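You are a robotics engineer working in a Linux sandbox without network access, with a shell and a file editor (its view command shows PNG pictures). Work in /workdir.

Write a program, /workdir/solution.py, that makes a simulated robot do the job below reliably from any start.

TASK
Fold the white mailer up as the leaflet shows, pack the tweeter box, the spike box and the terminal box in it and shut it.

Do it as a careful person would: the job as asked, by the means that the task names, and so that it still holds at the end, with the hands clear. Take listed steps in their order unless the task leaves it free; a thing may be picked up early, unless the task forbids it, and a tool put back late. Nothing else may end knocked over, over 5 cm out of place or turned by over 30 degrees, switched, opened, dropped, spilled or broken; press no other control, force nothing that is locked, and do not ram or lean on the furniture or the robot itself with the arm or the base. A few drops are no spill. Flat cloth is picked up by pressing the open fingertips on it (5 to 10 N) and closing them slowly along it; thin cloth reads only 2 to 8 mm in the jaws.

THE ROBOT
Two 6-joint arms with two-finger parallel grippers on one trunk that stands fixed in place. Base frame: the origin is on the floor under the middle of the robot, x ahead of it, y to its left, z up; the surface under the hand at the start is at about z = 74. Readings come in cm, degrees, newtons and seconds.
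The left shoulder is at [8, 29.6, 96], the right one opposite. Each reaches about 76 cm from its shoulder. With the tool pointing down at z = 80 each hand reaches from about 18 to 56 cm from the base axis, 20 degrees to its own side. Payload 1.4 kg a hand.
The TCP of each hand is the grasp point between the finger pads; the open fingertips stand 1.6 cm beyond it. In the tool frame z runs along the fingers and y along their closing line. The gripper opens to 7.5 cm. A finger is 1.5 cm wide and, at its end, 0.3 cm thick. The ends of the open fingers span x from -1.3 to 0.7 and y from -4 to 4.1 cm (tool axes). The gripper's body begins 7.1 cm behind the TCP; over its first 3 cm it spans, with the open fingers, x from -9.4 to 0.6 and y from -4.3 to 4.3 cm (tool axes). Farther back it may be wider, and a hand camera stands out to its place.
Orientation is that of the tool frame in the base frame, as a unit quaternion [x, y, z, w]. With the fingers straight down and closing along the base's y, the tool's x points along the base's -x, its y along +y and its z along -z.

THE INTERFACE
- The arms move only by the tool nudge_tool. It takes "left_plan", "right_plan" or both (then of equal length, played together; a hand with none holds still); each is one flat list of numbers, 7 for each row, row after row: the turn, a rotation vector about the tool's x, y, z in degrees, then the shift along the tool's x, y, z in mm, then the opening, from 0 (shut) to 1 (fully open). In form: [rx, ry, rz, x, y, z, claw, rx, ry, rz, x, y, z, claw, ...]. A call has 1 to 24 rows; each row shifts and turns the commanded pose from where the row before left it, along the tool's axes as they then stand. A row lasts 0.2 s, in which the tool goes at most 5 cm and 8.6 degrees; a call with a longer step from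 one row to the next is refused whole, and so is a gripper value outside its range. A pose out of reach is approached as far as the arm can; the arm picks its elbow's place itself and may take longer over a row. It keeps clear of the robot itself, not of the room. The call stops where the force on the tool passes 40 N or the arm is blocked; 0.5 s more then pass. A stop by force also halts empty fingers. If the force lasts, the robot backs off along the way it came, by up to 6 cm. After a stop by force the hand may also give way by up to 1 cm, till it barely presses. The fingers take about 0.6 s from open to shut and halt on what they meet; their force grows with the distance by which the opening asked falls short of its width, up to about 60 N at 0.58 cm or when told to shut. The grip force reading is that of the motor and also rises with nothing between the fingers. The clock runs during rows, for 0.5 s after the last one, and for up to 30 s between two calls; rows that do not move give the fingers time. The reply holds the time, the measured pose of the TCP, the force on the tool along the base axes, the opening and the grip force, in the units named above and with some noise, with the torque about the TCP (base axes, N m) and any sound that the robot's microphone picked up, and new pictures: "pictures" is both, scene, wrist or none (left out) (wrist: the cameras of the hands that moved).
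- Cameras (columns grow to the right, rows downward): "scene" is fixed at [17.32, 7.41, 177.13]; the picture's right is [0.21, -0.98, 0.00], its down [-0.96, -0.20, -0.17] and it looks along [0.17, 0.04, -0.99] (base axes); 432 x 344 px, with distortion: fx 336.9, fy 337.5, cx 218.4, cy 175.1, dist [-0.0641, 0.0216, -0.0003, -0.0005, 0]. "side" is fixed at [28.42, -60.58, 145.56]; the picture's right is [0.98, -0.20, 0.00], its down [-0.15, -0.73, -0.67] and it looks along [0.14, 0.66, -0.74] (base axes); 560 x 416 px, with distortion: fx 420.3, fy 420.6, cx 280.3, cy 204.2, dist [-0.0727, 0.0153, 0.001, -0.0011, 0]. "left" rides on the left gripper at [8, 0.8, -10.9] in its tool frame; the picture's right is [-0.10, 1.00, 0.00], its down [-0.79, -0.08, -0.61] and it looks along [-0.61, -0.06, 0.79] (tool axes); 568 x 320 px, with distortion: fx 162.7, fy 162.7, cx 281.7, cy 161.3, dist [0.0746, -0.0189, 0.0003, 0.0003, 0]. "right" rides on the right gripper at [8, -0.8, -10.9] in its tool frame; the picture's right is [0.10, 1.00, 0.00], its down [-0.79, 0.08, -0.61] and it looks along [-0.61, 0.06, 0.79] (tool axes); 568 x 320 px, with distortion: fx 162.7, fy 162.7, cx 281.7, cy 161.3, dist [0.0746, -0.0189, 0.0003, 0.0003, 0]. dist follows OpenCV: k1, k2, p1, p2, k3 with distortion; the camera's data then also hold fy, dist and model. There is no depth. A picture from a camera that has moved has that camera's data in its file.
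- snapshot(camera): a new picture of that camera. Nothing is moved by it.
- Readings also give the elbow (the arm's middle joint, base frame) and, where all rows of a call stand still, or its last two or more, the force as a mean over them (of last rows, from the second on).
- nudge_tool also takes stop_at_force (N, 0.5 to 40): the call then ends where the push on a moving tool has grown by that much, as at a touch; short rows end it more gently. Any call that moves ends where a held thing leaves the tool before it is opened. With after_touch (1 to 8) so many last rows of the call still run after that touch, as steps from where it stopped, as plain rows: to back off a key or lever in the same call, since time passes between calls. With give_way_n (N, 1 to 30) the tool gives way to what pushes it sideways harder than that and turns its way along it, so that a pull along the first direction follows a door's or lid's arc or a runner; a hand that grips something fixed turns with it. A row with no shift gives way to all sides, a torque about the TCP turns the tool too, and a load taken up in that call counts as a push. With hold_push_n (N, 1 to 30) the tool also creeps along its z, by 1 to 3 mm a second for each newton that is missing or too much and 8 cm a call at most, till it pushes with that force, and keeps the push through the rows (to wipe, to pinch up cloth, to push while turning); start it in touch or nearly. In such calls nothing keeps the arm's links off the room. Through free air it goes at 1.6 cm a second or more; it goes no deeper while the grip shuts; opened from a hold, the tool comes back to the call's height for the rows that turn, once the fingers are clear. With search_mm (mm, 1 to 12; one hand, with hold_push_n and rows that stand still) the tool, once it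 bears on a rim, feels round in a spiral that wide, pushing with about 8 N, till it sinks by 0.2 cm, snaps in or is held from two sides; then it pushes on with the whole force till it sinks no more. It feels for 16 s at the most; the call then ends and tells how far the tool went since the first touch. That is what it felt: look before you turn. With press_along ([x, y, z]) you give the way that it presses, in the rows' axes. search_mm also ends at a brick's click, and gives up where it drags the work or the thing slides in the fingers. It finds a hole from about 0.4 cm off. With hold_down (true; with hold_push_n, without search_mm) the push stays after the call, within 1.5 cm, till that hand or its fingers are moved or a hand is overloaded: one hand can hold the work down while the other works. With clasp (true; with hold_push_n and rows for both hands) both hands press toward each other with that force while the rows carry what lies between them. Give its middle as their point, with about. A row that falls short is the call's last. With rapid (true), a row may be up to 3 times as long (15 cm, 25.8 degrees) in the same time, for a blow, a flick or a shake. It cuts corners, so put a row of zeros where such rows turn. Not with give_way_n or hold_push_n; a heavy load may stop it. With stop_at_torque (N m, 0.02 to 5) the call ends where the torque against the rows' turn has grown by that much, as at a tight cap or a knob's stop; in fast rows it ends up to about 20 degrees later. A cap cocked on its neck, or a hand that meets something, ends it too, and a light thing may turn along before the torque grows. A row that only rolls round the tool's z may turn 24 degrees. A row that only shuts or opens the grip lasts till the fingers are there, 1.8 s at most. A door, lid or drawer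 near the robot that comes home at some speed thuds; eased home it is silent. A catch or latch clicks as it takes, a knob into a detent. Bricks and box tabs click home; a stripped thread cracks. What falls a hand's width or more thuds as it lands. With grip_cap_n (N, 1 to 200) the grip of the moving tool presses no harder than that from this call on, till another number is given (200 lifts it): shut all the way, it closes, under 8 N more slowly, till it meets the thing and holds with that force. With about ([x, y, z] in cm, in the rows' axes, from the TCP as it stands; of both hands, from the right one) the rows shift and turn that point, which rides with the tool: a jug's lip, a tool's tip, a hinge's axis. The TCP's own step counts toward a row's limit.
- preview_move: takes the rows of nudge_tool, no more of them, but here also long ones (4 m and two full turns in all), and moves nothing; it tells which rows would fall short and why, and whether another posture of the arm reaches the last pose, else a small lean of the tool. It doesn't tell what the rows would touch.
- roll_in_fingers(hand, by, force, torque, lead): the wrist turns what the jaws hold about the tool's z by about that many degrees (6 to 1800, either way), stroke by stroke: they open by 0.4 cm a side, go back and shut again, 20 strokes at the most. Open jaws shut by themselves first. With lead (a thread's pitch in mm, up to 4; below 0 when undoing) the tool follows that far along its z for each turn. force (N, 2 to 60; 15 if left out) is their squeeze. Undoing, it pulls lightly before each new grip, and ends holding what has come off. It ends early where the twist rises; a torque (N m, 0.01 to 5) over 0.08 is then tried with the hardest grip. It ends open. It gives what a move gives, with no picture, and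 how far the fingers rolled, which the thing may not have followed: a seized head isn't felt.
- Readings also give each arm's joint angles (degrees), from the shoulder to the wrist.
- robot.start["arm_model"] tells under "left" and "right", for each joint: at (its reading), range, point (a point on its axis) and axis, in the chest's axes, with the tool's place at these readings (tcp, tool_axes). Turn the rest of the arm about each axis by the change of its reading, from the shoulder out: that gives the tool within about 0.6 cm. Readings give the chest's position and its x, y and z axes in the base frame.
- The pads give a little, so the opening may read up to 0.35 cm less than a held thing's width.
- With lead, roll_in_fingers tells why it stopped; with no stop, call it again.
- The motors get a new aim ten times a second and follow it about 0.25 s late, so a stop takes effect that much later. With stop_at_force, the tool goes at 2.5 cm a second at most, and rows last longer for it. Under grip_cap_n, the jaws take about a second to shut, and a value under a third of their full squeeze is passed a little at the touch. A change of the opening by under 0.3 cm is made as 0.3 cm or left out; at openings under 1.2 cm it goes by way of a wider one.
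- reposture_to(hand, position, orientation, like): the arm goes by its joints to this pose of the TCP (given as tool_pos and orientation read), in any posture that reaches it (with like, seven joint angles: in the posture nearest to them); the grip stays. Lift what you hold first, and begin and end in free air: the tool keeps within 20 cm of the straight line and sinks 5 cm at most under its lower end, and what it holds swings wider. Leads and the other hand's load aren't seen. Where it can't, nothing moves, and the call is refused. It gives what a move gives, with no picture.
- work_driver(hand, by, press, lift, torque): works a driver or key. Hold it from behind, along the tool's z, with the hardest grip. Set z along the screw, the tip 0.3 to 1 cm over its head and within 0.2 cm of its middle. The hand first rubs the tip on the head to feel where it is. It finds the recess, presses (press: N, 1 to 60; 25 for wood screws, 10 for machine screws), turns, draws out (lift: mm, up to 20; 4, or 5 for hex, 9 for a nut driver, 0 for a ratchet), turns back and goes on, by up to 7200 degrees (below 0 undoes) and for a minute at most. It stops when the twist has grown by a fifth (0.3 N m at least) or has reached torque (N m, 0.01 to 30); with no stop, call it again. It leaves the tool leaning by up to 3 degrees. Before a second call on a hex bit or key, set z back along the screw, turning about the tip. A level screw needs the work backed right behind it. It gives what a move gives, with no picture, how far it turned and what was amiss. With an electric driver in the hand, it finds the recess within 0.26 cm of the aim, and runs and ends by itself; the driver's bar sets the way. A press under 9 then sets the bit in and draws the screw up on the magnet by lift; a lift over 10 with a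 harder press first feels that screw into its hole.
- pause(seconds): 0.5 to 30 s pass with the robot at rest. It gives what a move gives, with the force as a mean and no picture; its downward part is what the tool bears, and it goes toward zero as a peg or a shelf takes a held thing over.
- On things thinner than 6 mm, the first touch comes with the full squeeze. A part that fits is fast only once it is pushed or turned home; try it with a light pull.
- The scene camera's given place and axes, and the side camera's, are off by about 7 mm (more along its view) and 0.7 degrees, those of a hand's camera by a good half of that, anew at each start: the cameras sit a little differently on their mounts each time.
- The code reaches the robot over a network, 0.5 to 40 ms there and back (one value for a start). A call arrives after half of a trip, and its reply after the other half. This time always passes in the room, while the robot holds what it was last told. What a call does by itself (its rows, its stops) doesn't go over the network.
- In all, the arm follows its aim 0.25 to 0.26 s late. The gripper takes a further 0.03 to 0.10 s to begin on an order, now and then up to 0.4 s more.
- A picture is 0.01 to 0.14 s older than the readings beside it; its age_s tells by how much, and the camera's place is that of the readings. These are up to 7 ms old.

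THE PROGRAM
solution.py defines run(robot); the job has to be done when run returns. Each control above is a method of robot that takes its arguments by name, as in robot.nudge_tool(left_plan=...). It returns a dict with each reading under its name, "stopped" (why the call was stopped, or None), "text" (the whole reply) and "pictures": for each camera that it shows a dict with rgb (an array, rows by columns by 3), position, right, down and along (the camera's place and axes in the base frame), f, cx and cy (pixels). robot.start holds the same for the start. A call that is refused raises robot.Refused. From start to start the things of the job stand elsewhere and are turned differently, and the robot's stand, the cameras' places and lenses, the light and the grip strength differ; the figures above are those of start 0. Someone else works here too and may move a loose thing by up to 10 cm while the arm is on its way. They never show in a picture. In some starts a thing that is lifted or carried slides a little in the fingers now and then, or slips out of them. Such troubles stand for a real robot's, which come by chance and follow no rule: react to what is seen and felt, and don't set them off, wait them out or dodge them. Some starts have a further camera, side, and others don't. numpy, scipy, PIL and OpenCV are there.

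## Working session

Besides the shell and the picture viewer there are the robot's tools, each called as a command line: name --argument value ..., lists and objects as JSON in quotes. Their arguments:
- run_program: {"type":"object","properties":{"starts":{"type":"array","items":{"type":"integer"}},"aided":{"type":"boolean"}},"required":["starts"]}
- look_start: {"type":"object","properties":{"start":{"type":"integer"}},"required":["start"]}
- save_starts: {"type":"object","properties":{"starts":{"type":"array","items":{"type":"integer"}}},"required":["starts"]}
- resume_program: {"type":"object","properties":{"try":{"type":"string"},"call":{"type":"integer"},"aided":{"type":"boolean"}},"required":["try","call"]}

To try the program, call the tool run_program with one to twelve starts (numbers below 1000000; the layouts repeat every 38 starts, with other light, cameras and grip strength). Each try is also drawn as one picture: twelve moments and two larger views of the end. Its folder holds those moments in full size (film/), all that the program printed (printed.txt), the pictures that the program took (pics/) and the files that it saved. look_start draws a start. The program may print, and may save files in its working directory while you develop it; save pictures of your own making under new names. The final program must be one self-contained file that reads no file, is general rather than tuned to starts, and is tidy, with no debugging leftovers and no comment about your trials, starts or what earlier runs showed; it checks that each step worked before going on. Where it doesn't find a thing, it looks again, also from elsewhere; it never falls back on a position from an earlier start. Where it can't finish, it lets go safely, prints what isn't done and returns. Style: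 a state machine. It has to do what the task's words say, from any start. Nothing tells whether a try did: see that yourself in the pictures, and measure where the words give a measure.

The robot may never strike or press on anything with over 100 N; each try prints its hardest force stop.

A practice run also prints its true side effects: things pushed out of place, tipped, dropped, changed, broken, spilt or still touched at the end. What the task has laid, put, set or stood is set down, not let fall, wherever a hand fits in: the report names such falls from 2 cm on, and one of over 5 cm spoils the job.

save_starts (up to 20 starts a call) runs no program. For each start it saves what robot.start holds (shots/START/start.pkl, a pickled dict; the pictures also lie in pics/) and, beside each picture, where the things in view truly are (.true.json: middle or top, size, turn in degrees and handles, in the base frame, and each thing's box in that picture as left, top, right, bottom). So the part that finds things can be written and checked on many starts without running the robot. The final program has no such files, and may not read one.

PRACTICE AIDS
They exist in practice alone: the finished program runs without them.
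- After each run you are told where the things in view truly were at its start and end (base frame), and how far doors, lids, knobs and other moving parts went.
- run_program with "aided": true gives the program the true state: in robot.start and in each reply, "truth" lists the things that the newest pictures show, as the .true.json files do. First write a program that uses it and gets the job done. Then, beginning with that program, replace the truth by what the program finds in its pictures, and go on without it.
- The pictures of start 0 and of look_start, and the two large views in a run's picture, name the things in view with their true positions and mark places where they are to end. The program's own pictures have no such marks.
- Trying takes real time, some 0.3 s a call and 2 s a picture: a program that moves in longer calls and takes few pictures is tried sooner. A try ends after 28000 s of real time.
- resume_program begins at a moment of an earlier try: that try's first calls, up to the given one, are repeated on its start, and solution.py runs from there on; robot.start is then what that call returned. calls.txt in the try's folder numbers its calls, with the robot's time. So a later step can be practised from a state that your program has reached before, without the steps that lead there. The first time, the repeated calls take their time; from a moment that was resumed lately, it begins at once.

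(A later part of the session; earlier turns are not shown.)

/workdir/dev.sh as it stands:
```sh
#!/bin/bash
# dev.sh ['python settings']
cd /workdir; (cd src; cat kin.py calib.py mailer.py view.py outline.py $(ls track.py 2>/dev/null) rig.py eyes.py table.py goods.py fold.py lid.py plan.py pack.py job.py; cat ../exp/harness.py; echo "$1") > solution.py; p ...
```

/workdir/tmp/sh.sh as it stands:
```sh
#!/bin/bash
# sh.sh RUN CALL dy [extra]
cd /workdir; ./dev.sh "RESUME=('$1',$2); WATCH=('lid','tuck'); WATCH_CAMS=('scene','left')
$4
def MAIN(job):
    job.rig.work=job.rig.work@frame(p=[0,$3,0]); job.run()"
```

```bash
cd /workdir; cat src/lid.py
```

```text
ON_THE_GOODS = 2.1
TUCKED_IN = 113
LID_HINGE = np.array([5.9, 7.47])


def lid_frames(lid, tuck=0.0):
    return panel_frames({"back": 90, "lid": lid, "tuck": tuck})


def side_on(s, lean):
    """Fingers that reach in from side s along a flap's faces, in the axes of the flat blank."""
    return aimed(np.dot(cos_sin(lean), [-Y, -s * X]), s * X - Y)


def crease_tuck(rig, s, lid, top=113):
    """While the other hand holds the packed tray down, takes the tuck by its faces and bends it over; the lid keeps its place."""
    hand, holder, upright = HAND_AT[s], HAND_AT[-s], -16
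    R = turn(X, 16) @ aimed(leaning(s * X, 25), -s * X)
    way = [standing([-s * 13, -3.5, 13], R), standing([-s * 3, -2, 10], R)]

    def grip(lid_angle, tuck=0.0, back=0.0):
        return lid_frames(lid_angle, tuck)["tuck"] @ tip_at([s * (4.5 + back), 26.5, CARD / 2], side_on(s, 68))

    def bent(lid_angle, tuck, down=3.0, ahead=-1.7):
        F, T = lid_frames(lid_angle)["lid"], grip(lid_angle, tuck)
        on_crease = apply(inverse(T), apply(F, [s * 4.5, 24.66, 0]))
        return shifted(rig.pushing(hand, T, F[:3, :3] @ [0, -down, ahead], on_crease), *lag)

    hold_base(rig, holder, -s, -0.4, R, -16 * Z, way, ON_THE_GOODS)
    rig.travel({hand: [grip(lid, back=16), grip(lid, back=8)]}, 5)
    rig.move({hand: grip(lid)}, step=2)
    rig.settle(hand, grip(lid), 2, 0.3)
    lag = rig.lag(hand)
    rig.move({hand: [0] * 2}, grip_cap_n=200)
    rig.move({hand: [bent(lid, 0, 2, 0)] + [bent(lid + (upright - lid) * a / 60, a) for a in range(10, 61, 10)]}, step=1.5)
    rig.move({hand: [bent(upright, a) for a in range(70, 101, 10)]}, step=1.5)
    _, y, z = apply(rig.pose(hand) @ inverse(grip(0)), [0, 5.9, 18.9])
    yielded = np.clip(math.degrees(math.atan2(5.9 - y, z - 7.47)) - upright, -5, 15)
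    rig.move({hand: bent(upright, top + yielded)}, step=1.5)
    rig.move({hand: [bent(upright, 90, 2, -1), bent(upright, 75, 1, -0.5), bent(upright, 63, 0, 0)]}, step=1.5)
    rig.move({hand: [3, 3, shifted(rig.aim(hand), x=s * 10)]}, step=2)
    rest(rig, hand, by_way_of=[shifted(rig.aim(hand), x=s * 8, y=-3)])
    rig.move({holder: [rig.pose(holder), *way[::-1]]}, step=2.5)
    rest(rig, holder)


def onto_the_goods(s):
    """A way for the hand of side s under the tuck and down on the middle box."""
    def leant(lean, x, y, z):
        return standing([s * (1.2 + x), y, ON_THE_GOODS + z], turn(Y, s * 8) @ aimed(leaning(Y, lean), -Y))

    return [leant(30, 16, -3.8, 7.9), leant(30, 0, -3.8, 6.7), leant(35, 0, -1.6, 3.4), leant(39.5, 0, 0.5, 0)]


def fold_wing(rig, s, lid):
    """While the other hand holds the packed tray down, sweeps a wing round and pinches it against the lid."""
    hand, holder = HAND_AT[s], HAND_AT[-s]
    F, R = lid_frames(lid + 9)["lid"], side_on(s, 78)

    def key(out, front, back, push=0.0):
        opening = max(0, front - back)
        T = F @ tip_at([s * (9.22 + out), 18.8, CARD / 2 + front - opening / 2], R)
        return rig.pushing(hand, T, F[:3, :3] @ unit([-s * front, 0, out]) * push), opening

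    *way, held = onto_the_goods(-s)
    rig.travel({holder: way}, 0)
    hold(rig, holder, held, -15 * Z)
    before = key(3.6, -4, 0)[0]
    rig.travel({hand: [shifted(before, x=s * 9, y=-8), shifted(before, x=s * 7)]}, 0)
    rig.move({hand: before}, step=2)
    rig.move({hand: [key(3.6, 0, 0, 1), key(3.3, 2.2, -1, 2), key(2.4, 3.5, -2.5, 2), key(0.8, 3.9, -3, 2), key(-1, 3.5, -3, 2),
                     key(-2.3, 2.4, -2, 2), key(-3.1, 1.2, -1, 1), key(-3.4, 0.5, -0.5), key(-3.4, 0.5, -0.5)]}, step=1.2, grip_cap_n=200)
    rig.call("pause", seconds=1)
    rig.move({hand: [key(-3, 1.2, -1.5), key(-2, 2.6, -2), key(1, 3, -2.5), key(9, 3, -2.5)]}, step=1.5)
    rig.move({holder: [rig.pose(holder)] + [shifted(T, z=0.6) for T in way[::-1]]}, step=2.5)
    rest(rig, *HANDS)


def astride(s, lid, tuck, on_tuck, on_lid=None, tilt=None, opening=None):
    """Pose and opening with one fingertip on the tuck and the other on the lid, so far from their crease, or level with it."""
    F = lid_frames(lid, tuck)
    front = apply(F["tuck"], [s * 1.5, 24.66 + on_tuck, 0])
    back = None if on_lid is None else apply(F["lid"], [s * 1.5, 24.66 - on_lid, 0])
    if tilt is not None:
        across = np.array([0, *cos_sin(tilt)]) * opening
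        front, back = (front, front + across) if back is None else (back - across, back)
    line = back - front
    return tip_at((front + back) / 2, turn(line, s * 15) @ aimed(np.cross(line, X), s * X), (0.3, 0)), np.linalg.norm(line)


def between_the_fingers(T, opening):
    """For a hand astride lid and tuck: the angles of both, and how far from the tuck the rear fingertip lies on the lid."""
    def bearing(offset):
        return math.degrees(math.atan2(-offset[0], offset[1]) + CARD / 2 / np.linalg.norm(offset))

    front, back = sorted((apply(T, [0.3, k * opening / 2, TIP])[1:] for k in (-1, 1)), key=lambda tip: tip[0])
    lid = bearing(back - LID_HINGE)
    crease = apply(lid_frames(lid)["lid"], [0, 24.66, CARD / 2])[1:]
    return lid, bearing(front - crease) - lid, np.clip(np.linalg.norm(back - crease), 4, 6)


def shut_lid(rig, s, lid, tuck, glance):
    """Brings the lid down between two fingers that keep the tuck bent in, steers the tuck behind the front wall and presses.

    Where the tuck is not bent far enough, or comes to stand on the wall, the fingers pinch it farther in."""
    hand, lag = HAND_AT[s], np.zeros(3)

    def follow(*keys, press=0.0):
        way = [astride(s, *key) for key in keys]
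        rig.move({hand: [(shifted(rig.pushing(hand, T, -press * (Z + 0.2 * Y)), *lag), opening) for T, opening in way]}, step=1.2)

    def felt(slid=0.0):
        return between_the_fingers(shifted(rig.pose(hand), y=-slid), rig.arms[hand].opening)

    astraddle = [(lid, tuck, 4.6, None, 5, JAWS), (lid + 6, (tuck + 103) / 2, 4.9, None, -2, JAWS), (lid + 9, 103, 5, None, -8, JAWS)]
    forward = [(5, 110, 4.8, 2.5), (18, 114, 4.8, 3.9), (30, 117, 4.8, 5.1), (41, 117, 4.7, 5.9)]
    behind = shifted(astride(s, *astraddle[0])[0], y=1.5, z=0.7)
    rig.travel({hand: [shifted(behind, x=s * 14, y=-3, z=3), shifted(behind, z=2.5)]}, JAWS)
    rig.settle(hand, behind, 1, 0.3)
    follow(*astraddle)
    lag = np.array([0.2, 0.1, -1.0])
    follow(*forward)
    if np.linalg.norm(rig.lag(hand)) > 2.8:
        follow(*(astraddle + forward)[::-1])
        lift_off(rig, hand, 6)
        raise Trouble("the fingers have missed the tuck")
    for press in (3, 4, 5, 7, 10):
        if felt()[0] < 59:
            for _ in range(3):
                short = TUCKED_IN - glance({slid: felt(slid)[:2] for slid in np.arange(-1, 2.5, 0.1)})
                lag, (lid, tuck, on_lid) = np.clip(rig.lag(hand), -1.2, 0.4), felt()
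                bend = np.clip(tuck + short, 108, 126)
                if short < 4.5:
                    break
                follow((min(lid, 48) - 2, bend, 0.77 * on_lid, on_lid), press=-1)
            on_lid = felt()[2]
            follow((55, bend, 0.7 * on_lid, on_lid), (63, bend - 8, 0.57 * on_lid, on_lid))
        follow((72, 100, 2.6, felt()[2]), press=press)
        if felt()[0] > 70:
            break
        lag[1] -= 0.3
    lag[1] = 0
    follow((73, 100, 4, 6, 2, 6.6), (76, 100, 4, 6, -10, JAWS), press=3)
    follow((82, 90, 4, 5.7, -12, JAWS), (90, 90, 4, 5.5, -12, JAWS), press=3)
    follow((90, 90, 4, 5.5, -12, JAWS), press=14)
    rig.call("pause", seconds=2)
    lift_off(rig, hand, 10)
    rest(rig, hand, by_way_of=[shifted(rig.aim(hand), x=s * 14, z=2)])


def press_lid(rig, s, lid):
    """Presses a lid that stands ajar home by its front edge."""
    hand, R = HAND_AT[s], aimed(leaning(-s * X, 10), s * X)
    ajar, home = (standing(apply(lid_frames(angle)["lid"], [0, 23, 0]), R) for angle in (lid, 90))
    rig.travel({hand: [shifted(ajar, x=s * 14, z=8), shifted(ajar, z=4)]}, 0)
    rig.move({hand: ajar}, step=1.5)
    rig.move({hand: rig.pushing(hand, home, -22 * Z)}, step=0.8)
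    rig.call("pause", seconds=2)
    lift_off(rig, hand, 8)
    rest(rig, hand, by_way_of=[shifted(rig.aim(hand), x=s * 14, z=2)])
```

```bash
cd /workdir; cat src/job.py
```

```text
ANYWHERE = (15, 65), (-30, 35), np.arange(0, 360, 4)
TRAY = grid(np.arange(-8.5, 8.6, 0.5), np.arange(-5, 5.1, 0.5), CARD)
SHUT = 86.5
LOOKOUTS = [ASIDE, gazing(40, 36, 98, 0, 0, 0), gazing(33, 20, 103, 20, 20, 0), gazing(26, 48, 95, -120, 20, 60)]


class GiveUp(Exception):
    """The job cannot be finished."""


def squared_by(side):
    """The folds that a locked side wall holds square."""
    return dict.fromkeys([*(f"{side} {part}" for part in ("outer", "inner", "front ear", "back ear")), *WALLS.values()], 90.0)


class Job:
    """A state machine: after each step the cameras look again, and what they show decides the next state."""
    TRIES = 6

    def __init__(self, robot):
        self.rig = Rig(robot)
        self.eyes = Eyes(self.rig)
        self.plan, self.pose = None, None
        self.folds, self.expected, self.loose = dict.fromkeys(FOLDS, 0.0), {}, set()
        self.boxes, self.packed, self.held, self.sighted = {}, set(), None, None
        self.felt, self.clicked, self.locked = Counter(), set(), set()
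        self.tries, self.troubles = Counter(), 0

    def run(self):
        while state := self.next_state():
            name, *arguments = state
            key = (name, *(a for a in arguments if isinstance(a, (str, int))))
            self.tries[key] += 1
            if self.tries[key] > self.TRIES:
                raise GiveUp(f"{name.replace('_', ' ')} failed again and again")
            self.enter(name, arguments)

    def enter(self, name, arguments):
        try:
            getattr(self, name)(*arguments)
            self.troubles = 0
        except (Trouble, self.rig.robot.Refused) as trouble:
            print(f"{name.replace('_', ' ')}: {trouble}")
            self.troubles += 1
            self.recover()
        if self.plan:
            self.look()

    def next_state(self):
        folds = self.folds
        if not self.plan:
            return ("survey",)
        for name in (n for n in GOODS if n not in self.packed and n not in self.boxes and not self.tries["seek", n]):
            return ("seek", name)
        if min(folds["front"], folds["back"]) < 72 and not self.locked:
            slack = 2.5 + 0.5 * self.tries["turn_blank",]
            if max(folds["front"], folds["back"]) < 10 and not self.lies_at(self.plan.across, slack, 2.5 * slack):
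                return self.clearing("turning") or ("turn_blank",)
            return self.clearing("walls") or (("raise_front",) if folds["front"] < 10 else ("raise_back",) if self.tuck_height() < 1.6
                                              else ("stand_back",) if folds["back"] < 72 else ("stand_front",))
        slack = 1.8 + 0.3 * self.tries["slide",]
        if folds["lid"] < 10 and not self.lies_at(self.plan.facing, slack, 2.2 * slack):
            return self.clearing("sliding") or ("slide",)
        for side in (s for s in HANDS[::-1] if s not in self.locked):
            if self.stands(side):
                return ("press_side", side)
            if min(folds[f"{side} {wall} ear"] for wall in WALLS.values()) < 65:
                return self.clearing("sides") or ("turn_ears", side)
        for side in (s for s in HANDS[::-1] if s not in self.locked):
            return self.clearing("sides") or ("roll_side", side)
        for name in (n for n in GOODS if n not in self.packed):
            return ("seek", name) if name not in self.boxes else self.clearing("packing") or ("pack", name)
        if folds["lid"] > 61:
            return None if folds["lid"] > SHUT else ("press_shut",)
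        if folds["lid"] > 24:
            raise GiveUp("the tuck has come down outside the front wall")
        if folds["tuck"] < 45 and max(folds["left wing"], folds["right wing"]) < 45:
            return ("bend_tuck",)
        for side in HANDS:
            if folds[f"{side} wing"] < 85:
                return ("turn_wing", side)
        return ("shut",)

    # What is known of the table

    def lies_at(self, goal, distance, angle):
        return (np.array(gap(self.pose, goal)) < (distance, angle)).all()

    def tuck_height(self):
        return apply(panel_frames(self.folds)["tuck"], [0, 31.3, 0])[2]

    def stands(self, side):
        return self.folds[f"{side} outer"] > 80

    def bench(self):
        return Bench(self.rig, self.plan.table, placed(self.pose, self.folds), self.boxes, min(self.troubles, 3))

    def clearing(self, stage):
        bench, (now, later) = self.bench(), self.plan.needs(stage, self.pose)
        for name in self.boxes:
            move = self.tries["park", name] + self.tries["draw", name] < 6 and bench.clearing(name, now, later, stage == "packing")
            if move:
                return move[0], name, move[1:]
        return None

    def look(self):
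        """Finds the mailer and the loose boxes anew, if need be with the hands elsewhere."""
        for lookout in [None, REST, *LOOKOUTS[1:3]]:
            if lookout is not None:
                self.look_from(lookout)
            views = self.eyes.look(*self.eyes.fixed, *HANDS)
            if self.follow_mailer(views, self.loose, False) or self.follow_mailer(views, self.loose, True):
                break
        else:
            raise GiveUp("the mailer is not to be seen lying on the table")
        if lookout is not None:
            rest(self.rig, *HANDS)
        for side in self.clicked - self.locked:
            if self.stands(side):
                self.locked.add(side)
                self.loose -= set(squared_by(side))
                self.folds.update(squared_by(side))
        self.clicked = set()
        self.follow_boxes(views)

    def look_from(self, lookout):
        self.rig.travel({hand: inverse(self.rig.work) @ mirrored(lookout, hand) for hand in HANDS}, 0)

    def follow_mailer(self, views, loose, wide):
        """Takes the mailer's pose and folds from the views; tells whether they show it well enough."""
        views = [view for view in views if view.camera != "side"]
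        guess = self.pose if self.loose or self.expected else search_blank(views, *ANYWHERE)
        pose, folds, quality = Tracker(views).track(guess, self.folds, self.expected, loose, wide)
        if quality < 0.13:
            return False
        self.rig.work = self.pose = pose
        self.folds, self.loose, self.expected = folds, self.loose | set(self.expected), {}
        return True

    def glance(self, held):
        """Given the angles at which fingers hold lid and tuck for each way the mailer may have slid, finds its place and the tuck's angle."""
        tracker = Tracker(self.eyes.look("scene", *HANDS))
        pose, guess = tracker.likeliest([(self.pose @ frame(p=slid * Y), {**self.folds, "lid": lid, "tuck": tuck})
                                         for slid, (lid, tuck) in held.items()])
        pose, folds, quality = tracker.track(pose, guess, {}, ("lid", "tuck"), False)
        if quality > 0.13 and abs(folds["tuck"] - guess["tuck"]) < 14:
            self.rig.work = self.pose = pose
            return folds["tuck"]
        return held[min(held, key=abs)][1] - 2

    def follow_boxes(self, views):
        """Seeks each box that is not packed: in the tray, once that is made, and on the table."""
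        bench, table = self.bench(), self.plan.table
        for name in (name for name in GOODS if name not in self.packed and name != self.sighted):
            if len(self.locked) == 2 and spot_box(views, bench.frames, name, apply(self.pose, TRAY))[1] > 0.03:
                self.packed.add(name)
                self.boxes.pop(name, None)
            elif (found := find_box(views, bench.frames, name, CELLS, (table.inside > 0) & (table.room > 0))) is not None:
                self.boxes[name] = bench.laid(name, found)
        self.sighted = None

    def undone(self):
        steps = {"folding the tray": len(self.locked) == 2, **{f"packing the {name}": name in self.packed for name in GOODS},
                 "shutting the lid": self.folds["lid"] > SHUT}
        return [step for step, done in steps.items() if not done]

    def sight_box(self, hand, name):
        """From above a box, looks until it lies still; gives its pose, turned as near as may be to the known one."""
        known, last = self.boxes[name], None
        for _ in range(5):
            around = known[:3, 3] + grid(np.arange(-12, 12.1, 0.75), np.arange(-12, 12.1, 0.75), 0)
            found = find_box(self.eyes.look(hand), placed(self.pose, self.folds), name, around)
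            if found is None:
                del self.boxes[name]
                raise Trouble(f"the {name} is not where it was")
            found = min((found @ frame(turn(Z, a)) for a in like_turns(name)), key=lambda pose: gap(pose, known)[1])
            if last is not None and gap(found, last)[0] < 0.35:
                self.boxes[name] = found
                if gap(found, known)[0] < 2 and gap(found, known)[1] < 12:
                    return found
                self.sighted = name
                break
            last = found
        raise Trouble(f"the {name} has moved")

    def recover(self):
        """Sets down what is held, lets go, and takes both hands up and out of the way."""
        rig = self.rig
        rig.work = np.eye(4)
        try:
            if self.held and holds(rig, *self.held[:2]):
                hand, name, T = self.held
                rig.travel({hand: [shifted(rig.pose(hand), z=3), shifted(T, z=10), shifted(T, z=3)]})
                set_down(rig, hand, name, T, JAWS)
            self.held = None
            for hand in sorted(HANDS, key=lambda hand: -rig.tip(hand)[2]):
                if gap(rig.pose(hand), mirrored(REST, hand))[0] > 3:
                    with suppress(Trouble):
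                        let_go(rig, hand)
            rest(rig, *HANDS)
        except (Trouble, rig.robot.Refused) as trouble:
            print(f"letting go: {trouble}")

    # The states

    def survey(self):
        rig, eyes = self.rig, self.eyes
        rig.travel({hand: mirrored(ASIDE, hand) for hand in HANDS}, 0)
        fixed, close = eyes.look(*eyes.fixed), []
        blank = search_blank(fixed, *ANYWHERE)
        blank = fit_mailer(fixed[:1], blank, {}, {}, (8, 4, 3))[0]
        for T in CALIBRATION_POSES:
            rig.travel({hand: mirrored(T, hand) for hand in HANDS})
            close += eyes.look(*HANDS)
        rest(rig, *HANDS)
        self.pose = eyes.calibrate(close, fixed, blank)
        self.plan = Plan(Table(fixed + close, self.pose))
        self.follow_boxes(fixed + close)

    def seek(self, name):
        for T in LOOKOUTS:
            self.look_from(T)
            self.follow_boxes(self.eyes.look(*self.eyes.fixed, *HANDS))
            if name in self.boxes:
                self.tries["seek", name] = 0
                break
        rest(self.rig, *HANDS)

    def pick_up(self, hand, name, grip):
        self.rig.work = np.eye(4)
        self.rig.travel({hand: way_down(self.rig, hand, self.boxes[name] @ grip)}, JAWS)
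        T = self.sight_box(hand, name) @ grip
        self.held = hand, name, T
        return take(self.rig, hand, name, T)

    def park(self, name, move):
        hand, grip, put = move
        put = shifted(put, z=self.pick_up(hand, name, grip))
        self.rig.travel({hand: self.bench().carrying(hand, self.held[2], put)})
        set_down(self.rig, hand, name, put, JAWS)
        self.held, self.boxes[name] = None, put @ inverse(grip)
        lift_off(self.rig, hand, 6)
        rest(self.rig, hand)

    def draw(self, name, move):
        self.rig.work = np.eye(4)
        hand, way = move
        del self.boxes[name]
        slide_fingers(self.rig, {hand: (way, [0 * Z] * len(way))})

    def turn_blank(self):
        self.rig.work = np.eye(4)
        slide_fingers(self.rig, squeezing(self.bench(), self.plan.drags(self.pose)))

    def raise_front(self):
        self.expected = {"front": 18}
        self.felt["front"] = pry_front(self.rig)

    def raise_back(self):
        self.expected = {"back": 5, "lid": 10}
        self.felt["back"] = pry_back(self.rig)

    def stand_back(self):
        self.expected = {"back": 85, "lid": -17}
        fold_back(self.rig, self.felt["back"], self.folds["back"] > 45)
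        self.folds.update({f"{side} back ear": -36.0 for side in SIDES})

    def stand_front(self):
        self.expected = {"front": 88}
        fold_front(self.rig, self.felt["front"])
        self.folds.update({f"{side} front ear": -36.0 for side in SIDES})

    def slide(self):
        self.loose |= {name for name in FOLDS if name.endswith("ear") and name.split()[0] not in self.locked}
        slide_by_front_wall(self.rig, self.folds["front"], self.plan.facing)
        self.pose = self.plan.facing

    def turn_ears(self, side):
        hold_for_side(self.rig, SIDES[side], 1)
        for e, wall in WALLS.items():
            if self.folds[f"{side} {wall} ear"] < 65:
                self.expected[f"{side} {wall} ear"] = 88
                fold_ear(self.rig, SIDES[side], e)
        rest(self.rig, side)
        leave_the_tray(self.rig, SIDES[side])

    def roll_side(self, side):
        rig, s, inner = self.rig, SIDES[side], f"{side} inner"
        hold_for_side(rig, s)
        if self.folds[inner] < 6:
            self.expected = {inner: 12}
            self.felt[side] = pry_side(rig, s)
            rest(rig, side)
            self.follow_mailer(self.eyes.look("scene", side), (), False)
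        if self.folds[inner] >= 6:
            self.expected = squared_by(side)
            with self.listening(side):
                roll_side(rig, s, self.felt[side], self.folds[f"{side} outer"] > 30)
                lock_side(rig, s, self.felt[side])
        leave_the_tray(rig, s)

    def press_side(self, side):
        rig, s = self.rig, SIDES[side]
        hold_for_side(rig, s)
        with self.listening(side):
            straddle_side(rig, s)
            lock_side(rig, s, self.felt[side])
        if self.tries["press_side", side] > 1:
            self.clicked.add(side)
        leave_the_tray(rig, s)

    @contextmanager
    def listening(self, side):
        clicks = self.rig.clicks
        try:
            yield
        finally:
            if self.rig.clicks > clicks:
                self.clicked.add(side)

    def pack(self, name):
        rig, choice = self.rig, self.bench().packing_grip(name, self.boxes[name])
        if not choice:
            raise Trouble(f"no hand can take the {name}")
        hand, grip = choice
        high, lean = self.pick_up(hand, name, grip), math.degrees(math.acos(-grip[2, 2]))
        rig.travel({hand: self.bench().carrying(hand, self.held[2], self.pose @ shifted(beside_the_tray(SIDES[hand], lean), z=-3))})
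        rig.work = self.pose
        put_in_the_tray(rig, hand, name, lean, high)
        self.held = None

    def bend_tuck(self):
        self.expected = {"tuck": 56}
        crease_tuck(self.rig, 1, self.folds["lid"])

    def turn_wing(self, side):
        self.expected = {f"{side} wing": 95, "lid": -13}
        fold_wing(self.rig, SIDES[side], self.folds["lid"])

    def shut(self):
        self.expected = {"lid": 91, "tuck": 88}
        shut_lid(self.rig, 1, self.folds["lid"], self.folds["tuck"], self.glance)

    def press_shut(self):
        self.expected = {"lid": 91, "tuck": 88}
        press_lid(self.rig, 1, self.folds["lid"])


def run(robot):
    job = Job(robot)
    try:
        job.run()
        print("The mailer is folded, packed and shut.")
    except GiveUp as reason:
        job.recover()
        print(f"Stopped, because {reason}. Not done: {', '.join(job.undone())}.")
```

```bash
cd /workdir; cat src/rig.py src/table.py src/plan.py
```

```text
JAWS = 7.5
TIP = 1.6
OUT_OF_REACH = "the way is out of reach"


class Trouble(Exception):
    """A step that did not work."""


def tip_at(point, R, corner=(0.0, 0.0)):
    """Tool pose that puts a point of the fingers' end (x, y in the tool) at a place."""
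    return frame(R, np.asarray(point, float) - R @ [corner[0], corner[1], TIP])


def standing(point, R):
    """Tool pose in which the shut fingers stand on a level surface at a place."""
    return tip_at(point, R, (0.6 if R[2, 0] < -0.02 else -0.8 if R[2, 0] > 0.02 else 0.0,
                             -0.3 * np.clip(R[2, 1] / 0.02, -1, 1)))


def shifted(T, x=0.0, y=0.0, z=0.0):
    return frame(T[:3, :3], T[:3, 3] + [x, y, z])


def leaning(toward, degrees):
    """Direction of fingers that point down and, by so many degrees, toward a level direction."""
    return unit(toward) * math.sin(math.radians(degrees)) - Z * math.cos(math.radians(degrees))


def row_from(A, B, claw):
    D = inverse(A) @ B
    return [float(v) for v in (*np.degrees(rotvec(D[:3, :3])), *(10 * D[:3, 3]), claw)]


class Arm:
    FRICTION = np.array([0.22, 0.55, 0.33, 0.25, 0.3, 0.25])

    def __init__(self, name, start, chest):
        self.name = name
        self.kin = Kinematics(start["arm_model"][name], chest)
        self.errors = ArmErrors(self.kin)
        self.note(start)
        self.start_anew(False)
        self.claw = min(1.0, self.opening / JAWS)

    def start_anew(self, lost):
        """Takes the reading for the commanded pose; a lost arm knows that pose only roughly."""
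        self.aim, self.command, self.lead, self.lost = self.reading, self.reading, np.zeros(6), lost

    def leading(self, T):
        """The command for a next aim, with each joint led by what its friction holds it back; and that lead."""
        q = self.kin.solve(T)[0]
        lead = np.clip(self.lead + 3 * (q - self.kin.solve(self.aim)[0]), -self.FRICTION, self.FRICTION)
        return self.kin.forward(q + lead) @ inverse(self.kin.forward(q)) @ T, lead

    def note(self, reply):
        if self.name + "_tool_pos" in reply:
            self.reading = frame(Rot.from_quat(reply[self.name + "_orientation"]).as_matrix(), reply[self.name + "_tool_pos"])
            self.force = np.array(reply[self.name + "_force"], float)
            self.opening, self.joints = reply[self.name + "_opening"], reply[self.name + "_joint angles"]

    def margin(self, T):
        return self.kin.solve(T)[1]

    def body_clearance(self, T):
        """How far hand and wrist keep from the robot's plate and from the arm's own foot."""
        centres, radii = (a[:self.kin.HAND + 6] for a in self.kin.spheres(T))
        foot = self.kin.points[0]
        plate = np.maximum(centres[:, 0] - foot[0] - 10.0, centres[:, 2] - foot[2] + 5.0)
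        return (np.minimum(plate, np.linalg.norm((centres - foot)[:, :2], axis=1) - 7.0) - radii).min()

    def outward(self, point):
        """The level direction from the arm's foot to a place."""
        return unit((np.asarray(point, float) - self.kin.points[0]) * [1, 1, 0])


class Rig:
    """Moves the arms. Poses are true ones, given in the frame `self.work`; a number in a way sets the opening (cm)."""
    ROWS = 24

    def __init__(self, robot):
        self.robot = robot
        chest = frame(np.array(robot.start["chest axes"], float).T, robot.start["chest position"])
        self.arms = {hand: Arm(hand, robot.start, chest) for hand in HANDS}
        self.work, self.clicks = np.eye(4), 0

    def call(self, control, **arguments):
        reply = getattr(self.robot, control)(**arguments)
        for arm in self.arms.values():
            arm.note(reply)
        self.clicks += "click" in reply["text"]
        return reply

    def pose(self, hand):
        arm = self.arms[hand]
        return inverse(self.work) @ arm.errors.true(arm.reading)

    def aim(self, hand):
        arm = self.arms[hand]
        return inverse(self.work) @ arm.errors.true(arm.aim)

    def tip(self, hand):
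        return apply(self.pose(hand), [0, 0, TIP])

    def lag(self, hand):
        """How far the soft arm stays behind its aim."""
        return self.aim(hand)[:3, 3] - self.pose(hand)[:3, 3]

    def force(self, hand):
        return self.work[:3, :3].T @ self.arms[hand].force

    def as_read(self, hand, T):
        return self.arms[hand].errors.read(self.work @ T)

    def pushing(self, hand, T, force, corner=(0.0, 0.0)):
        """The aim that makes the fingers' end, or another point of the tool, push with a force (N) at T."""
        T = self.work @ T
        aim = self.arms[hand].kin.loaded(T, self.work[:3, :3] @ force, apply(T, [*corner, TIP][:3]))
        return inverse(self.work) @ aim

    def arms_gap(self, left, right):
        (a, ra), (b, rb) = (self.arms[hand].kin.spheres(self.work @ T) for hand, T in zip(HANDS, (left, right)))
        return (np.linalg.norm(a[:, None] - b, axis=2) - ra[:, None] - rb).min()

    def rows(self, hand, way, step, swing):
        """Cuts a way into rows of aim and claw. A pair of pose and opening changes both together."""
        arm = self.arms[hand]
        T, claw, out = arm.aim, arm.claw, []
        for item in way if isinstance(way, list) else [way]:
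            goal, opening = item if isinstance(item, tuple) else (item, None) if np.ndim(item) else (None, item)
            T1 = T if goal is None else arm.kin.eased(self.as_read(hand, goal))
            claw1 = claw if opening is None else min(1.0, max(0.0, opening / JAWS))
            distance, angle = gap(T, T1)
            n = max(1, math.ceil(distance / step), math.ceil(angle / swing))
            late = goal is not None
            out += [(blend(T, T1, k / n), claw + (claw1 - claw) * (k - late) / n) for k in range(1, n + 1)]
            T, claw = T1, claw1
        return out if out[-1][1] == claw else out + [(T, claw)]

    def send(self, plans, options):
        """One call with as many of the rows as fit in; gives why it ended early, if it did, and how many rows are done."""
        arms, numbers, stages = [self.arms[hand] for hand in plans], {hand: [] for hand in plans}, []
        for k, goals in enumerate(zip(*plans.values())):
            commands = [arm.leading(T) for arm, (T, _) in zip(arms, goals)]
            gaps = [gap(arm.command, C) for arm, (C, _) in zip(arms, commands)]
            n = max(max(1, math.ceil(distance / 4.95), math.ceil(angle / 8.55)) for distance, angle in gaps)
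            if stages and len(stages) + n > self.ROWS:
                break
            for left in range(n, 0, -1):
                for arm, (T, claw), (C, lead) in zip(arms, goals, commands):
                    command = blend(arm.command, C, 1 / left)
                    numbers[arm.name] += row_from(arm.command, command, claw)
                    arm.aim, arm.command, arm.lead, arm.claw = blend(arm.aim, T, 1 / left), command, lead, claw
                stages.append((k, [(arm.aim, arm.command, arm.lead, arm.claw) for arm in arms]))
        reply = self.call("nudge_tool", **{hand + "_plan": plan for hand, plan in numbers.items()}, **options)
        last = re.search(r"(?:stopped in|as the arm can:) row (\d+)", reply["text"])
        k, states = stages[int(last.group(1)) - 1 if last else -1]
        for arm, state in zip(arms, states):
            arm.aim, arm.command, arm.lead, arm.claw = state
        if reply["stopped"]:
            for arm in self.arms.values():
                arm.start_anew(True)
            return reply["stopped"].split(";")[0], k
        short = re.findall(r"(left|right) hand out of reach.*short by ([\d.]+) cm and ([\d.]+)", reply["text"])
        for hand, distance, angle in short:
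            self.arms[hand].lost = True
            if float(distance) > 0.8 or float(angle) > 2.5:
                self.arms[hand].start_anew(True)
        return short and OUT_OF_REACH, k + 1

    def play(self, plans, patience=4, **options):
        """Plays rows. Past a few that fall short, where card slides out of the fingers, or after one jolt, it goes on."""
        count, shortfalls = max(len(plan) for plan in plans.values()), 0
        plans = {hand: plan + plan[-1:] * (count - len(plan)) for hand, plan in plans.items()}
        resting = {hand: (arm.aim, arm.claw) for hand, arm in self.arms.items() if hand not in plans}
        while count:
            why, done = self.send(plans, options)
            count -= done
            plans = {hand: plan[done:] for hand, plan in plans.items()}
            if why == OUT_OF_REACH:
                shortfalls += 1
            elif why:
                patience -= 1 if "held thing left" in why else 3
                plans.update({hand: [row] * count for hand, row in resting.items()})
            if patience < 0 or shortfalls > 5:
                raise Trouble(why)

    def move(self, ways, step=3.0, swing=7.0, **options):
        self.play({hand: self.rows(hand, way, step, swing) for hand, way in ways.items()}, **options)

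    def swing_rows(self, hand, goals, opening):
        """Rows through free air that go evenly in the joints from pose to pose."""
        arm = self.arms[hand]
        T, fine = arm.aim, []
        for goal in goals:
            T1 = arm.kin.eased(self.as_read(hand, goal))
            q0, q1 = arm.kin.solve(T)[0], arm.kin.solve(T1)[0]
            rest0, rest1 = inverse(arm.kin.forward(q0)) @ T, inverse(arm.kin.forward(q1)) @ T1
            n = max(2, math.ceil(np.abs(q1 - q0).max() / 1.5))
            for k in range(1, n + 1):
                P = arm.kin.forward(q0 + (q1 - q0) * k / n) @ blend(rest0, rest1, k / n)
                P[2, 3] = max(P[2, 3], T[2, 3] + (T1[2, 3] - T[2, 3]) * k / n - 0.5)
                fine.append(P)
            T = T1
        poses, last = [], arm.aim
        for P, following in zip(fine, fine[1:]):
            distance, angle = gap(last, following)
            if distance > 4.2 or angle > 7.6:
                poses.append(P)
                last = P
        claw = arm.claw if opening is None else min(1.0, opening / JAWS)
        return [(P, claw) for P in poses + [T]]

    def reachable(self, hand, goals):
        """Asks the robot whether the open hand could travel by way of these poses."""
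        if self.arms[hand].claw < 1:
            self.move({hand: [JAWS] * 3})
        poses = [T for T, _ in self.swing_rows(hand, goals, None)]
        poses = [self.arms[hand].command] + poses[::-math.ceil(len(poses) / self.ROWS)][::-1]
        plan = [number for A, B in zip(poses, poses[1:]) for number in row_from(A, B, 1.0)]
        return "fall short" not in self.call("preview_move", **{hand + "_plan": plan})["text"]

    def travel(self, goals, opening=None):
        """Takes the hands through free air by way of the given poses."""
        lost = [self.arms[hand] for hand in goals if self.arms[hand].lost]
        for arm in lost:
            arm.start_anew(True)
        self.play({hand: self.swing_rows(hand, way if isinstance(way, list) else [way], opening) for hand, way in goals.items()}, 0)
        for arm in lost:
            with suppress(self.robot.Refused):
                arm.lost = bool(self.call("reposture_to", hand=arm.name, position=arm.command[:3, 3].tolist(), like=arm.joints,
                                          orientation=Rot.from_matrix(arm.command[:3, :3]).as_quat().tolist())["stopped"])

    def settle(self, hand, T, tries=2, within=0.1, axes=(1, 1, 1)):
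        """Makes up for what the soft arm falls short of a place."""
        for _ in range(tries):
            miss = (T[:3, 3] - self.pose(hand)[:3, 3]) * axes
            if np.linalg.norm(miss) < within:
                break
            self.move({hand: shifted(self.aim(hand), *np.clip(miss, -2.5, 2.5))})


CELLS = grid(np.arange(0, 96.0), np.arange(-75, 86.0), TABLE)
COLUMN = 8.5


def cells_under(outlines):
    """Marks the cells of the table that any of the outlines covers."""
    mask = np.zeros(CELLS.shape[:2], np.uint8)
    for outline in outlines:
        cv2.fillPoly(mask, [np.round((outline - CELLS[0, 0])[:, 1::-1] * 16).astype(np.int32)], 1, shift=4)
    return mask > 0


def blank_cells(poses):
    return cells_under(apply(pose, outline) for pose in poses for outline in OUTLINES.values())


def distance_from(mask):
    """For each cell, how far off the nearest marked one is; below 0 inside the marks."""
    outside, inside = (cv2.distanceTransform(m.astype(np.uint8), cv2.DIST_L2, 5) for m in (~mask, mask))
    return np.clip(np.where(mask, 0.5 - inside, outside - 0.5), -99, 99)


def value_at(field, points):
    i, j = (np.clip(np.round(points[..., k] - CELLS[0, 0, k]).astype(int), 0, field.shape[k] - 1) for k in (0, 1))
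    return field[i, j]


def run_round(good, start):
    """First and last index of the unbroken run of true values about an index."""
    bad = np.flatnonzero(~np.r_[False, good, False]) - 1
    return bad[bad < start].max() + 1, bad[bad > start].min() - 1


class Table:
    """The wooden top: its edges, and what stands on it or beside it and must be left alone."""

    def __init__(self, views, blank):
        wood, _, seen = np.sum([view.materials(CELLS) for view in views], 0)
        self.known = (seen > 0) & (distance_from(blank_cells([blank])) > 1.5)
        self.bare = self.known & (wood > 0.45 * seen)
        x, y = CELLS[:, 0, 0], CELLS[0, :, 1]
        middle = (y > -36) & (y < 56)
        rows = self.bare[:, middle].sum(1) >= np.maximum(0.55 * self.known[:, middle].sum(1), 5)
        self.front = x[run_round(rows, np.searchsorted(x, 50))[0]] - 0.5
        middle = (x > self.front + 2) & (x < 62)
        columns = self.bare[middle].sum(0) >= 0.4 * self.known[middle].sum(0)
        self.right, self.left = y[list(run_round(columns, np.searchsorted(y, 0)))] + [-0.5, 0.5]
        self.inside = np.minimum(CELLS[..., 0] - self.front, np.minimum(CELLS[..., 1] - self.right, self.left - CELLS[..., 1]))
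        other = cv2.morphologyEx((self.known & ~self.bare & (self.inside > 2)).astype(np.uint8), cv2.MORPH_OPEN, np.ones((3, 3), np.uint8))
        _, labels, sizes, _ = cv2.connectedComponentsWithStats(other)
        self.standing = (other > 0) & (sizes[labels, cv2.CC_STAT_AREA] > 200) | (CELLS[..., 1] > self.left + 1)
        self.room = distance_from(self.standing | (np.hypot(CELLS[..., 0], CELLS[..., 1]) < COLUMN))


def rectangle(half, y0, y1):
    return np.array([(-half, y0, 0), (half, y0, 0), (half, y1, 0), (-half, y1, 0)], float)


def between(poses, count=8):
    return [blend(A, B, k / count) for A, B in zip(poses, poses[1:]) for k in range(count)] + poses[-1:]


class Plan:
    """Where the mailer lies for each stage: across the robot for its long walls, then facing it for all the rest."""
    STAGES = ("turning", "walls", "sliding", "sides", "packing")

    def __init__(self, table):
        self.table = table
        self.across = max((level(x, -3, 0) for x in np.arange(np.clip(table.front + 10.5, 36, 42), 42.5)),
                          key=lambda pose: self.room(pose) - 0.1 * abs(pose[0, 3] - 40))
        self.facing = level(np.clip(table.front + 10, 40, 41.5), np.clip(table.right + 35.5, 0, 1.5), -90)

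    def room(self, pose):
        """How far, up to 3 cm, the flat blank keeps from what stands round it."""
        return min(value_at(self.table.room, apply(pose, EDGES)).min(), 3)

    def drags(self, pose):
        """The poses by way of which the flat blank is turned across, clear of what stands round it."""
        straight = between([pose, self.across], max(6, round(gap(pose, self.across)[1] / 7.5)))
        shifts = [max(np.arange(-12, 12.5), key=lambda x: self.room(shifted(T, x=x)) - 0.1 * abs(x)) for T in straight[1:-1]]
        shifts = np.r_[0, np.convolve(shifts, [0.25, 0.5, 0.25], "same"), 0]
        return [shifted(T, x=x) for T, x in zip(straight, shifts)]

    def needs(self, stage, pose):
        """The cells of the table that card and hands pass low over: in this stage, and from this stage on."""
        k = self.STAGES.index(stage)
        across, facing = pose if k in (1, 2) else self.across, pose if k > 2 else self.facing
        cells = [blank_cells(between(self.drags(pose), 2)) if k == 0 else None,
                 blank_cells([across]) | cells_under([apply(across, rectangle(6, -22.5, 38.5))]),
                 cells_under(apply(T, r) for T in between([across, facing], 12) for r in (rectangle(25.3, -6, 6), rectangle(15.4, -8, 8))),
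                 cells_under(apply(facing, r) for r in (rectangle(26.5, -14.5, 14.5), rectangle(37.5, -3.5, 6.7))),
                 cells_under([apply(facing, rectangle(17, -14, 20))])]
        return cells[k], np.any(cells[k:], 0)


HOOKS = [(np.array([s * x, y, 0.0]), unit([-s, slant, 0])) for s in (-1, 1)
         for x, y, slant in ((15.9, -6.6, 1), (15.9, 6.6, -1), (12.2, 13.7, -0.13), (9.4, 24.9, -1))]


def squeezing(bench, poses):
    """For each hand, a way and forces by which two fingertips in opposed corners take the flat blank far along the poses."""
    def apart(pair):
        return pair[0][1, 3] > pair[1][1, 3] and bench.rig.arms_gap(*pair) > 2.2

    def hooked(hand, seat, way_in):
        seats = [apply(T, seat) for T in poses]
        return max((bench.following(hand, [apply(poses[0], seat - run_up * way_in), *seats]) for run_up in (3.2, 1.8)), key=len)

    ways = {(hand, k): hooked(hand, *hook) for hand in HANDS for k, hook in enumerate(HOOKS)}
    best, choice = 2, None
    for i, j in np.ndindex(len(HOOKS), len(HOOKS)):
        line = HOOKS[j][0] - HOOKS[i][0]
        if np.linalg.norm(line) < 18 or (opposed := min(unit(line) @ HOOKS[i][1], -unit(line) @ HOOKS[j][1])) < 0.7:
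            continue
        count = len(list(takewhile(apart, zip(ways["left", i], ways["right", j]))))
        if count + opposed - 1 > best:
            best, choice = count + opposed - 1, (count, {"left": (i, unit(line)), "right": (j, -unit(line))})
    if not choice:
        raise Trouble("the hands cannot reach round the blank")
    count, hooks = choice
    return {hand: (ways[hand, k][:count], [0 * Z] + [T[:3, :3] @ (2.5 * line + HOOKS[k][1]) for T in poses])
            for hand, (k, line) in hooks.items()}


def headings(way):
    """The directions in which the fingers' end arrives at the poses of a way; shorter where it hardly moves."""
    tips = np.array([apply(T, [0, 0, TIP]) for T in way])
    steps = np.diff(tips, axis=0, prepend=tips[:1])
    return steps / np.maximum(np.linalg.norm(steps, axis=1, keepdims=True), 1)


def sliding_aim(rig, hand, T, force, heading):
    aim = shifted(rig.pushing(hand, T, force + 2.5 * heading - 4 * Z), *0.15 * force - 0.3 * Z)
    return blend(T, aim, min(1, 6.5 / gap(T, aim)[0]))


def slide_fingers(rig, ways):
    """Sets shut fingers on the table and slides them along their ways, each pushing sideways with its forces."""
    rig.travel({hand: [shifted(way[0], z=8), shifted(way[0], z=3.5)] for hand, (way, _) in ways.items()}, 0)
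    aims = {hand: [sliding_aim(rig, hand, *place) for place in zip(way, forces, headings(way))] for hand, (way, forces) in ways.items()}
    rig.move({hand: way[:2] for hand, way in aims.items()}, step=0.6)
    longest = max(gap(A, B)[0] for way in aims.values() for A, B in zip(way[1:], way[2:]))
    rig.move({hand: between(way[1:], math.ceil(longest / 1.3)) for hand, way in aims.items()}, step=4.5)
    misses = np.array([(apply(way[-1], [0, 0, TIP]) - rig.tip(hand)) * [1, 1, 0] for hand, (way, _) in ways.items()])
    if len(ways) > 1:
        line = unit(rig.tip("left") - rig.tip("right"))
        misses -= np.outer((misses - misses.mean(0)) @ line, line)
    rig.move({hand: shifted(rig.aim(hand), *np.clip(miss, -3, 3)) for hand, miss in zip(ways, misses)}, step=1)
    loose = {hand: shifted(rig.pose(hand), *-0.3 * forces[len(way) - 1]) for hand, (way, forces) in ways.items()}
    rig.move({hand: [T, shifted(T, z=7)] for hand, T in loose.items()}, step=2)
    rest(rig, *ways)
```

```bash
cd /workdir; cat exp/harness.py; tmp/sh.sh 104_start64 580 0
```

```text
import pickle, os, sys, time, io, glob, traceback
np.set_printoptions(precision=2, suppress=True, linewidth=170)
import builtins
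say = builtins.print
def print(*a, file=None, **k):
    if file: return say(*a, file=file)
    with open('out.txt', 'a') as f: say(*a, file=f)
SHORT = lambda n: n[13:].replace(' wall top', ' top').replace('lid wing', 'wing').replace(' wall', '').replace(' flap', '')
TINY = lambda n: n.replace('left ', 'L').replace('right ', 'R').replace(' ear', 'E').replace('front', 'f').replace('back', 'b') if ' ' in n else n
def truth_pose(T):
    A = [(0, 0)]; B = [T['']['centre'][:2]]
    for n in ('front', 'back', 'left outer', 'right outer'):
        if n in T: A.append(PANELS[n][1]); B.append(T[n]['pivot'][:2])
    A = np.array(A, float); B = np.array(B); a = A - A.mean(0); c = B - B.mean(0)
    th = np.degrees(np.arctan2((a[:, 0] * c[:, 1] - a[:, 1] * c[:, 0]).sum(), (a * c).sum())) if len(A) > 2 else T['']['yaw']
    R = turn(Z, th); return frame(R, np.r_[B.mean(0) - R[:2, :2] @ A.mean(0), 74])
def true_now(job, *cams):
    job.rig.truth = {}
    for c in cams or ('scene',): job.rig.call('snapshot', camera=c)
    T = {SHORT(n): t for n, t in job.rig.truth.items() if n.startswith('white mailer')}
    return job.G @ truth_pose(T), {n: t['now'] for n, t in T.items() if 'now' in t}
def xyz(T): return '(%.1f %.1f %.0f)' % (T[0, 3], T[1, 3], yaw_of(T))
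class DevRig(Rig):
    n = 0; t = 0
    def call(s, control, **a):
        r = Rig.call(s, control, **a); s.n += control != 'preview_move' or COUNT_PREVIEWS; s.t = r.get('time_s', s.t)
        if control == 'snapshot':
            s.pics = getattr(s, 'pics', 0) + 1
            for t in r.get('truth') or (): s.truth[t['name']] = t
        if control == 'nudge_tool':
            for l in r['text'].split('\n'):
                if not re.match(r"(time_s|stops so|chest|(left|right)(_| joints allow))", l) or "click" in l: print('  >>%d' % s.n, re.sub(r'approached as far as the arm can|\(1 is at the shoulder\)|\(the readings are.*|; the commanded.*|stopped in |the force on the tool passed its limit at | hand\b|heard: ', '', l)[:130])
        if control == 'preview_move': return r
        with open('log.txt', 'a') as f:
            print(s.n, '%.1f' % s.t, control, {k: v for k, v in a.items() if not k.endswith('_plan')} or '', *('%s tip %s z %s aim %s F %s g %.1f |' % (h[0], s.tip(h).round(1), np.degrees(np.arcsin(s.pose(h)[:2, 2])).round(0), apply(s.aim(h), [0, 0, TIP]).round(1), s.force(h).round(0), s.arms[h].opening) for h in HANDS if h + '_plan' in a), s.watch() if WATCH and control == 'nudge_tool' else '', file=f)
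        return r
    def watch(s):
        T = {}
        for c in WATCH_CAMS:
            s.n += 1
            for t in s.robot.snapshot(camera=c).get('truth') or ():
                if t['name'].startswith('white mailer'): T[SHORT(t['name'])] = t
        o = ' '.join('%s=%.0f' % (TINY(n), T[n]['now']) if n in T else '?' for n in WATCH)
        if '' in T:
            M = inverse(s.work) @ s.G @ truth_pose(T)
            if gap(M, np.eye(4))[0] > .25 or gap(M, np.eye(4))[1] > 1: o += ' M' + xyz(M)
            if T['']['centre'][2] > 74.4: o += ' up%.1f' % (T['']['centre'][2] - 74.15)
        return o
class Pickler(pickle.Pickler):
    def persistent_id(s, o):
        if o is s.robot: return 'robot'
        if isinstance(o, type) and globals().get(o.__name__) is o and o.__module__ == Job.__module__: return o.__name__
class Unpickler(pickle.Unpickler):
    def persistent_load(s, i): return s.robot if i == 'robot' else globals()[i]
def packed_view(v): return {**v.__dict__, 'rgb': cv2.imencode('.png', (v.rgb - 4).astype(np.uint8))[1]}
class DevJob(Job):
    TRIES = 3; G = None; looks = 0; shown = {}
    def __init__(s, robot):
        Job.__init__(s, robot); s.rig.__class__ = DevRig; s.rig.truth = {}
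    def enter(s, name, args):
        for A in s.rig.arms.values(): A.errors.views = []
        with open('ck_%d.pkl' % s.rig.n, 'wb') as f: p = Pickler(f); p.robot = s.rig.robot; p.dump(s)
        s.state = name
        print('#%d %s %s' % (s.rig.n, name, ' '.join(a.split()[0] for a in args if isinstance(a, str))), args[1][0] + ' ' + xyz(args[1][2] @ inverse(args[1][1])) if name == 'park' else '', flush=True)
        if name in STOP_AT or s.rig.n > LAST_CALL: raise GiveUp('stop')
        Job.enter(s, name, args)
    def survey(s):
        Job.survey(s); t = s.plan.table; print('   table', t.front, t.right, t.left, xyz(s.plan.across), xyz(s.pose), list(s.eyes.fixed))
    def look(s):
        s.rig.truth = {}; old = dict(s.boxes); was = set(s.packed); Job.look(s); o = ''
        for n in GOODS:
            t = s.rig.truth.get(n)
            if t and s.G is not None:
                P = s.G @ level(*t['centre'][:2], t['yaw'])
                if n in s.packed:
                    if n not in was: o += ' %s in %s z%.1f' % (n[:2], xyz(inverse(s.pose) @ P), t['centre'][2] - 74)
                elif n not in s.boxes or gap(P, s.boxes[n])[0] > 1: o += ' %s MISSEEN %s true %s' % (n[:2], xyz(s.boxes[n]) if n in s.boxes else None, xyz(P))
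            if n in s.boxes and (n not in old or gap(old[n], s.boxes[n])[0] > 1.2): o += ' %s now %s' % (n[:2], xyz(s.boxes[n]))
        o += ''.join(' %s packed' % n[:2] for n in s.packed - was if n not in s.rig.truth)
        if o: print('  ', o)
    def glance(s, held):
        s.rig.truth = {}; seen = []; look = s.eyes.look
        s.eyes.look = lambda *c: seen.extend(look(*c)) or seen
        lid, tuck = list(held.values())[10]; before = s.pose
        try: got = Job.glance(s, held)
        finally: del s.eyes.look
        T = {SHORT(n): t for n, t in s.rig.truth.items() if n.startswith('white mailer')}; true = {n: t['now'] for n, t in T.items() if 'now' in t}
        M = s.G @ truth_pose(T) if '' in T else None
        pickle.dump(dict(views=[packed_view(v) for v in seen], pose=before, folds=s.folds, loose=set(), expected={'lid': lid, 'tuck': tuck}, state='glance', M=M, true=true, hand=s.rig.pose('right'), opening=s.rig.arms['right'].opening), open('glance_%03d.pkl' % s.rig.n, 'wb'))
        edge = lambda l, t: apply(lid_frames(l, t)['tuck'], [0, 31.3, 0])[1]
        print('   G%s %.0f(%.0f)' % ('?' if s.pose is before else '%.1f' % (inverse(before) @ s.pose)[1, 3], got, tuck) + ('/%.0f,%.0f' % (true['lid'], true['tuck']) if 'lid' in true and 'tuck' in true else ''))
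        return got
    def follow_mailer(s, views, loose, wide):
        T = {SHORT(n): t for n, t in s.rig.truth.items() if n.startswith('white mailer')}; M = None
        true = {n: t['now'] for n, t in T.items() if 'now' in t}
        for n in [n for n in true if 'inner' in n]:
            if n[:-5] + 'top' in true: true[n] = (true[n] + true[n[:-5] + 'top']) / 2
            else: del true[n]
        if '' in T:
            M = truth_pose(T)
            if s.G is None: s.rig.G = s.G = s.pose @ inverse(M)
            M = s.G @ M
        if not wide: pickle.dump(dict(views=[packed_view(v) for v in views], pose=s.pose, folds=s.folds, loose=set(loose), expected=s.expected, state=s.state, M=M, true=true, locked=set(s.locked)), open('look_%03d.pkl' % s.rig.n, 'wb'))
        before = s.pose
        if not Job.follow_mailer(s, views, loose, wide): print('  NOT SEEN', wide); return False
        new = {n: a for n, a in s.folds.items() if abs(a - s.shown.get(n, 0)) > 3.5}; s.shown = {**s.shown, **new}
        o = ' '.join('%s=%.0f' % (TINY(n), a) for n, a in new.items())
        if gap(before, s.pose)[0] > .5 or gap(before, s.pose)[1] > 1.5: o += ' moved ' + (xyz(inverse(before) @ s.pose) if gap(before, s.pose)[1] < 10 else 'to ' + xyz(s.pose))
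        if M is not None:
            if gap(M, s.pose)[0] > .45 or gap(M, s.pose)[1] > 1.3: o += ' POSE ERR ' + xyz(inverse(M) @ s.pose)
            o += ''.join(' ERR %s %.0f/%.0f' % (TINY(n), s.folds[n], true[n]) for n in s.loose if n in true and abs(s.folds[n] - true[n]) > 9)
        if o: print('    ', o)
        return True
def run(robot):
    t0 = time.time()
    if RESUME:
        with open(glob.glob('/workdir/runs/%s/ck_%d.pkl' % RESUME)[0], 'rb') as f: u = Unpickler(f); u.robot = robot; job = u.load()
        job.tries = Counter(); job.rig.G = job.G
        for A in job.rig.arms.values():
            if not hasattr(A, 'lead'): A.command, A.lead, A.lost = A.aim, np.zeros(6), True
        if not hasattr(job, 'expected'):
            job.folds = {n: job.folds[n] for n in FOLDS}; job.expected = {}; job.packed = set(job.packed); job.clicked = set(); job.troubles = job.rig.clicks = 0
            job.loose = {n for n in FOLDS if abs(job.folds[n]) > 3 and not (n.split()[0] in job.locked and 'wing' not in n)}
        PREPARE(job)
    else: job = DevJob(robot)
    try: MAIN(job); print('DONE'); say('DONE')
    except GiveUp as e: print('GIVE UP', e); say('GIVE UP', e)
    print('t=%.0f real %.0f' % (job.rig.t, time.time() - t0))
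WATCH = (); WATCH_CAMS = ('scene',); COUNT_PREVIEWS = True; RESUME = None; STOP_AT = (); LAST_CALL = 1200; PREPARE = lambda job: None; MAIN = lambda job: job.run()
```

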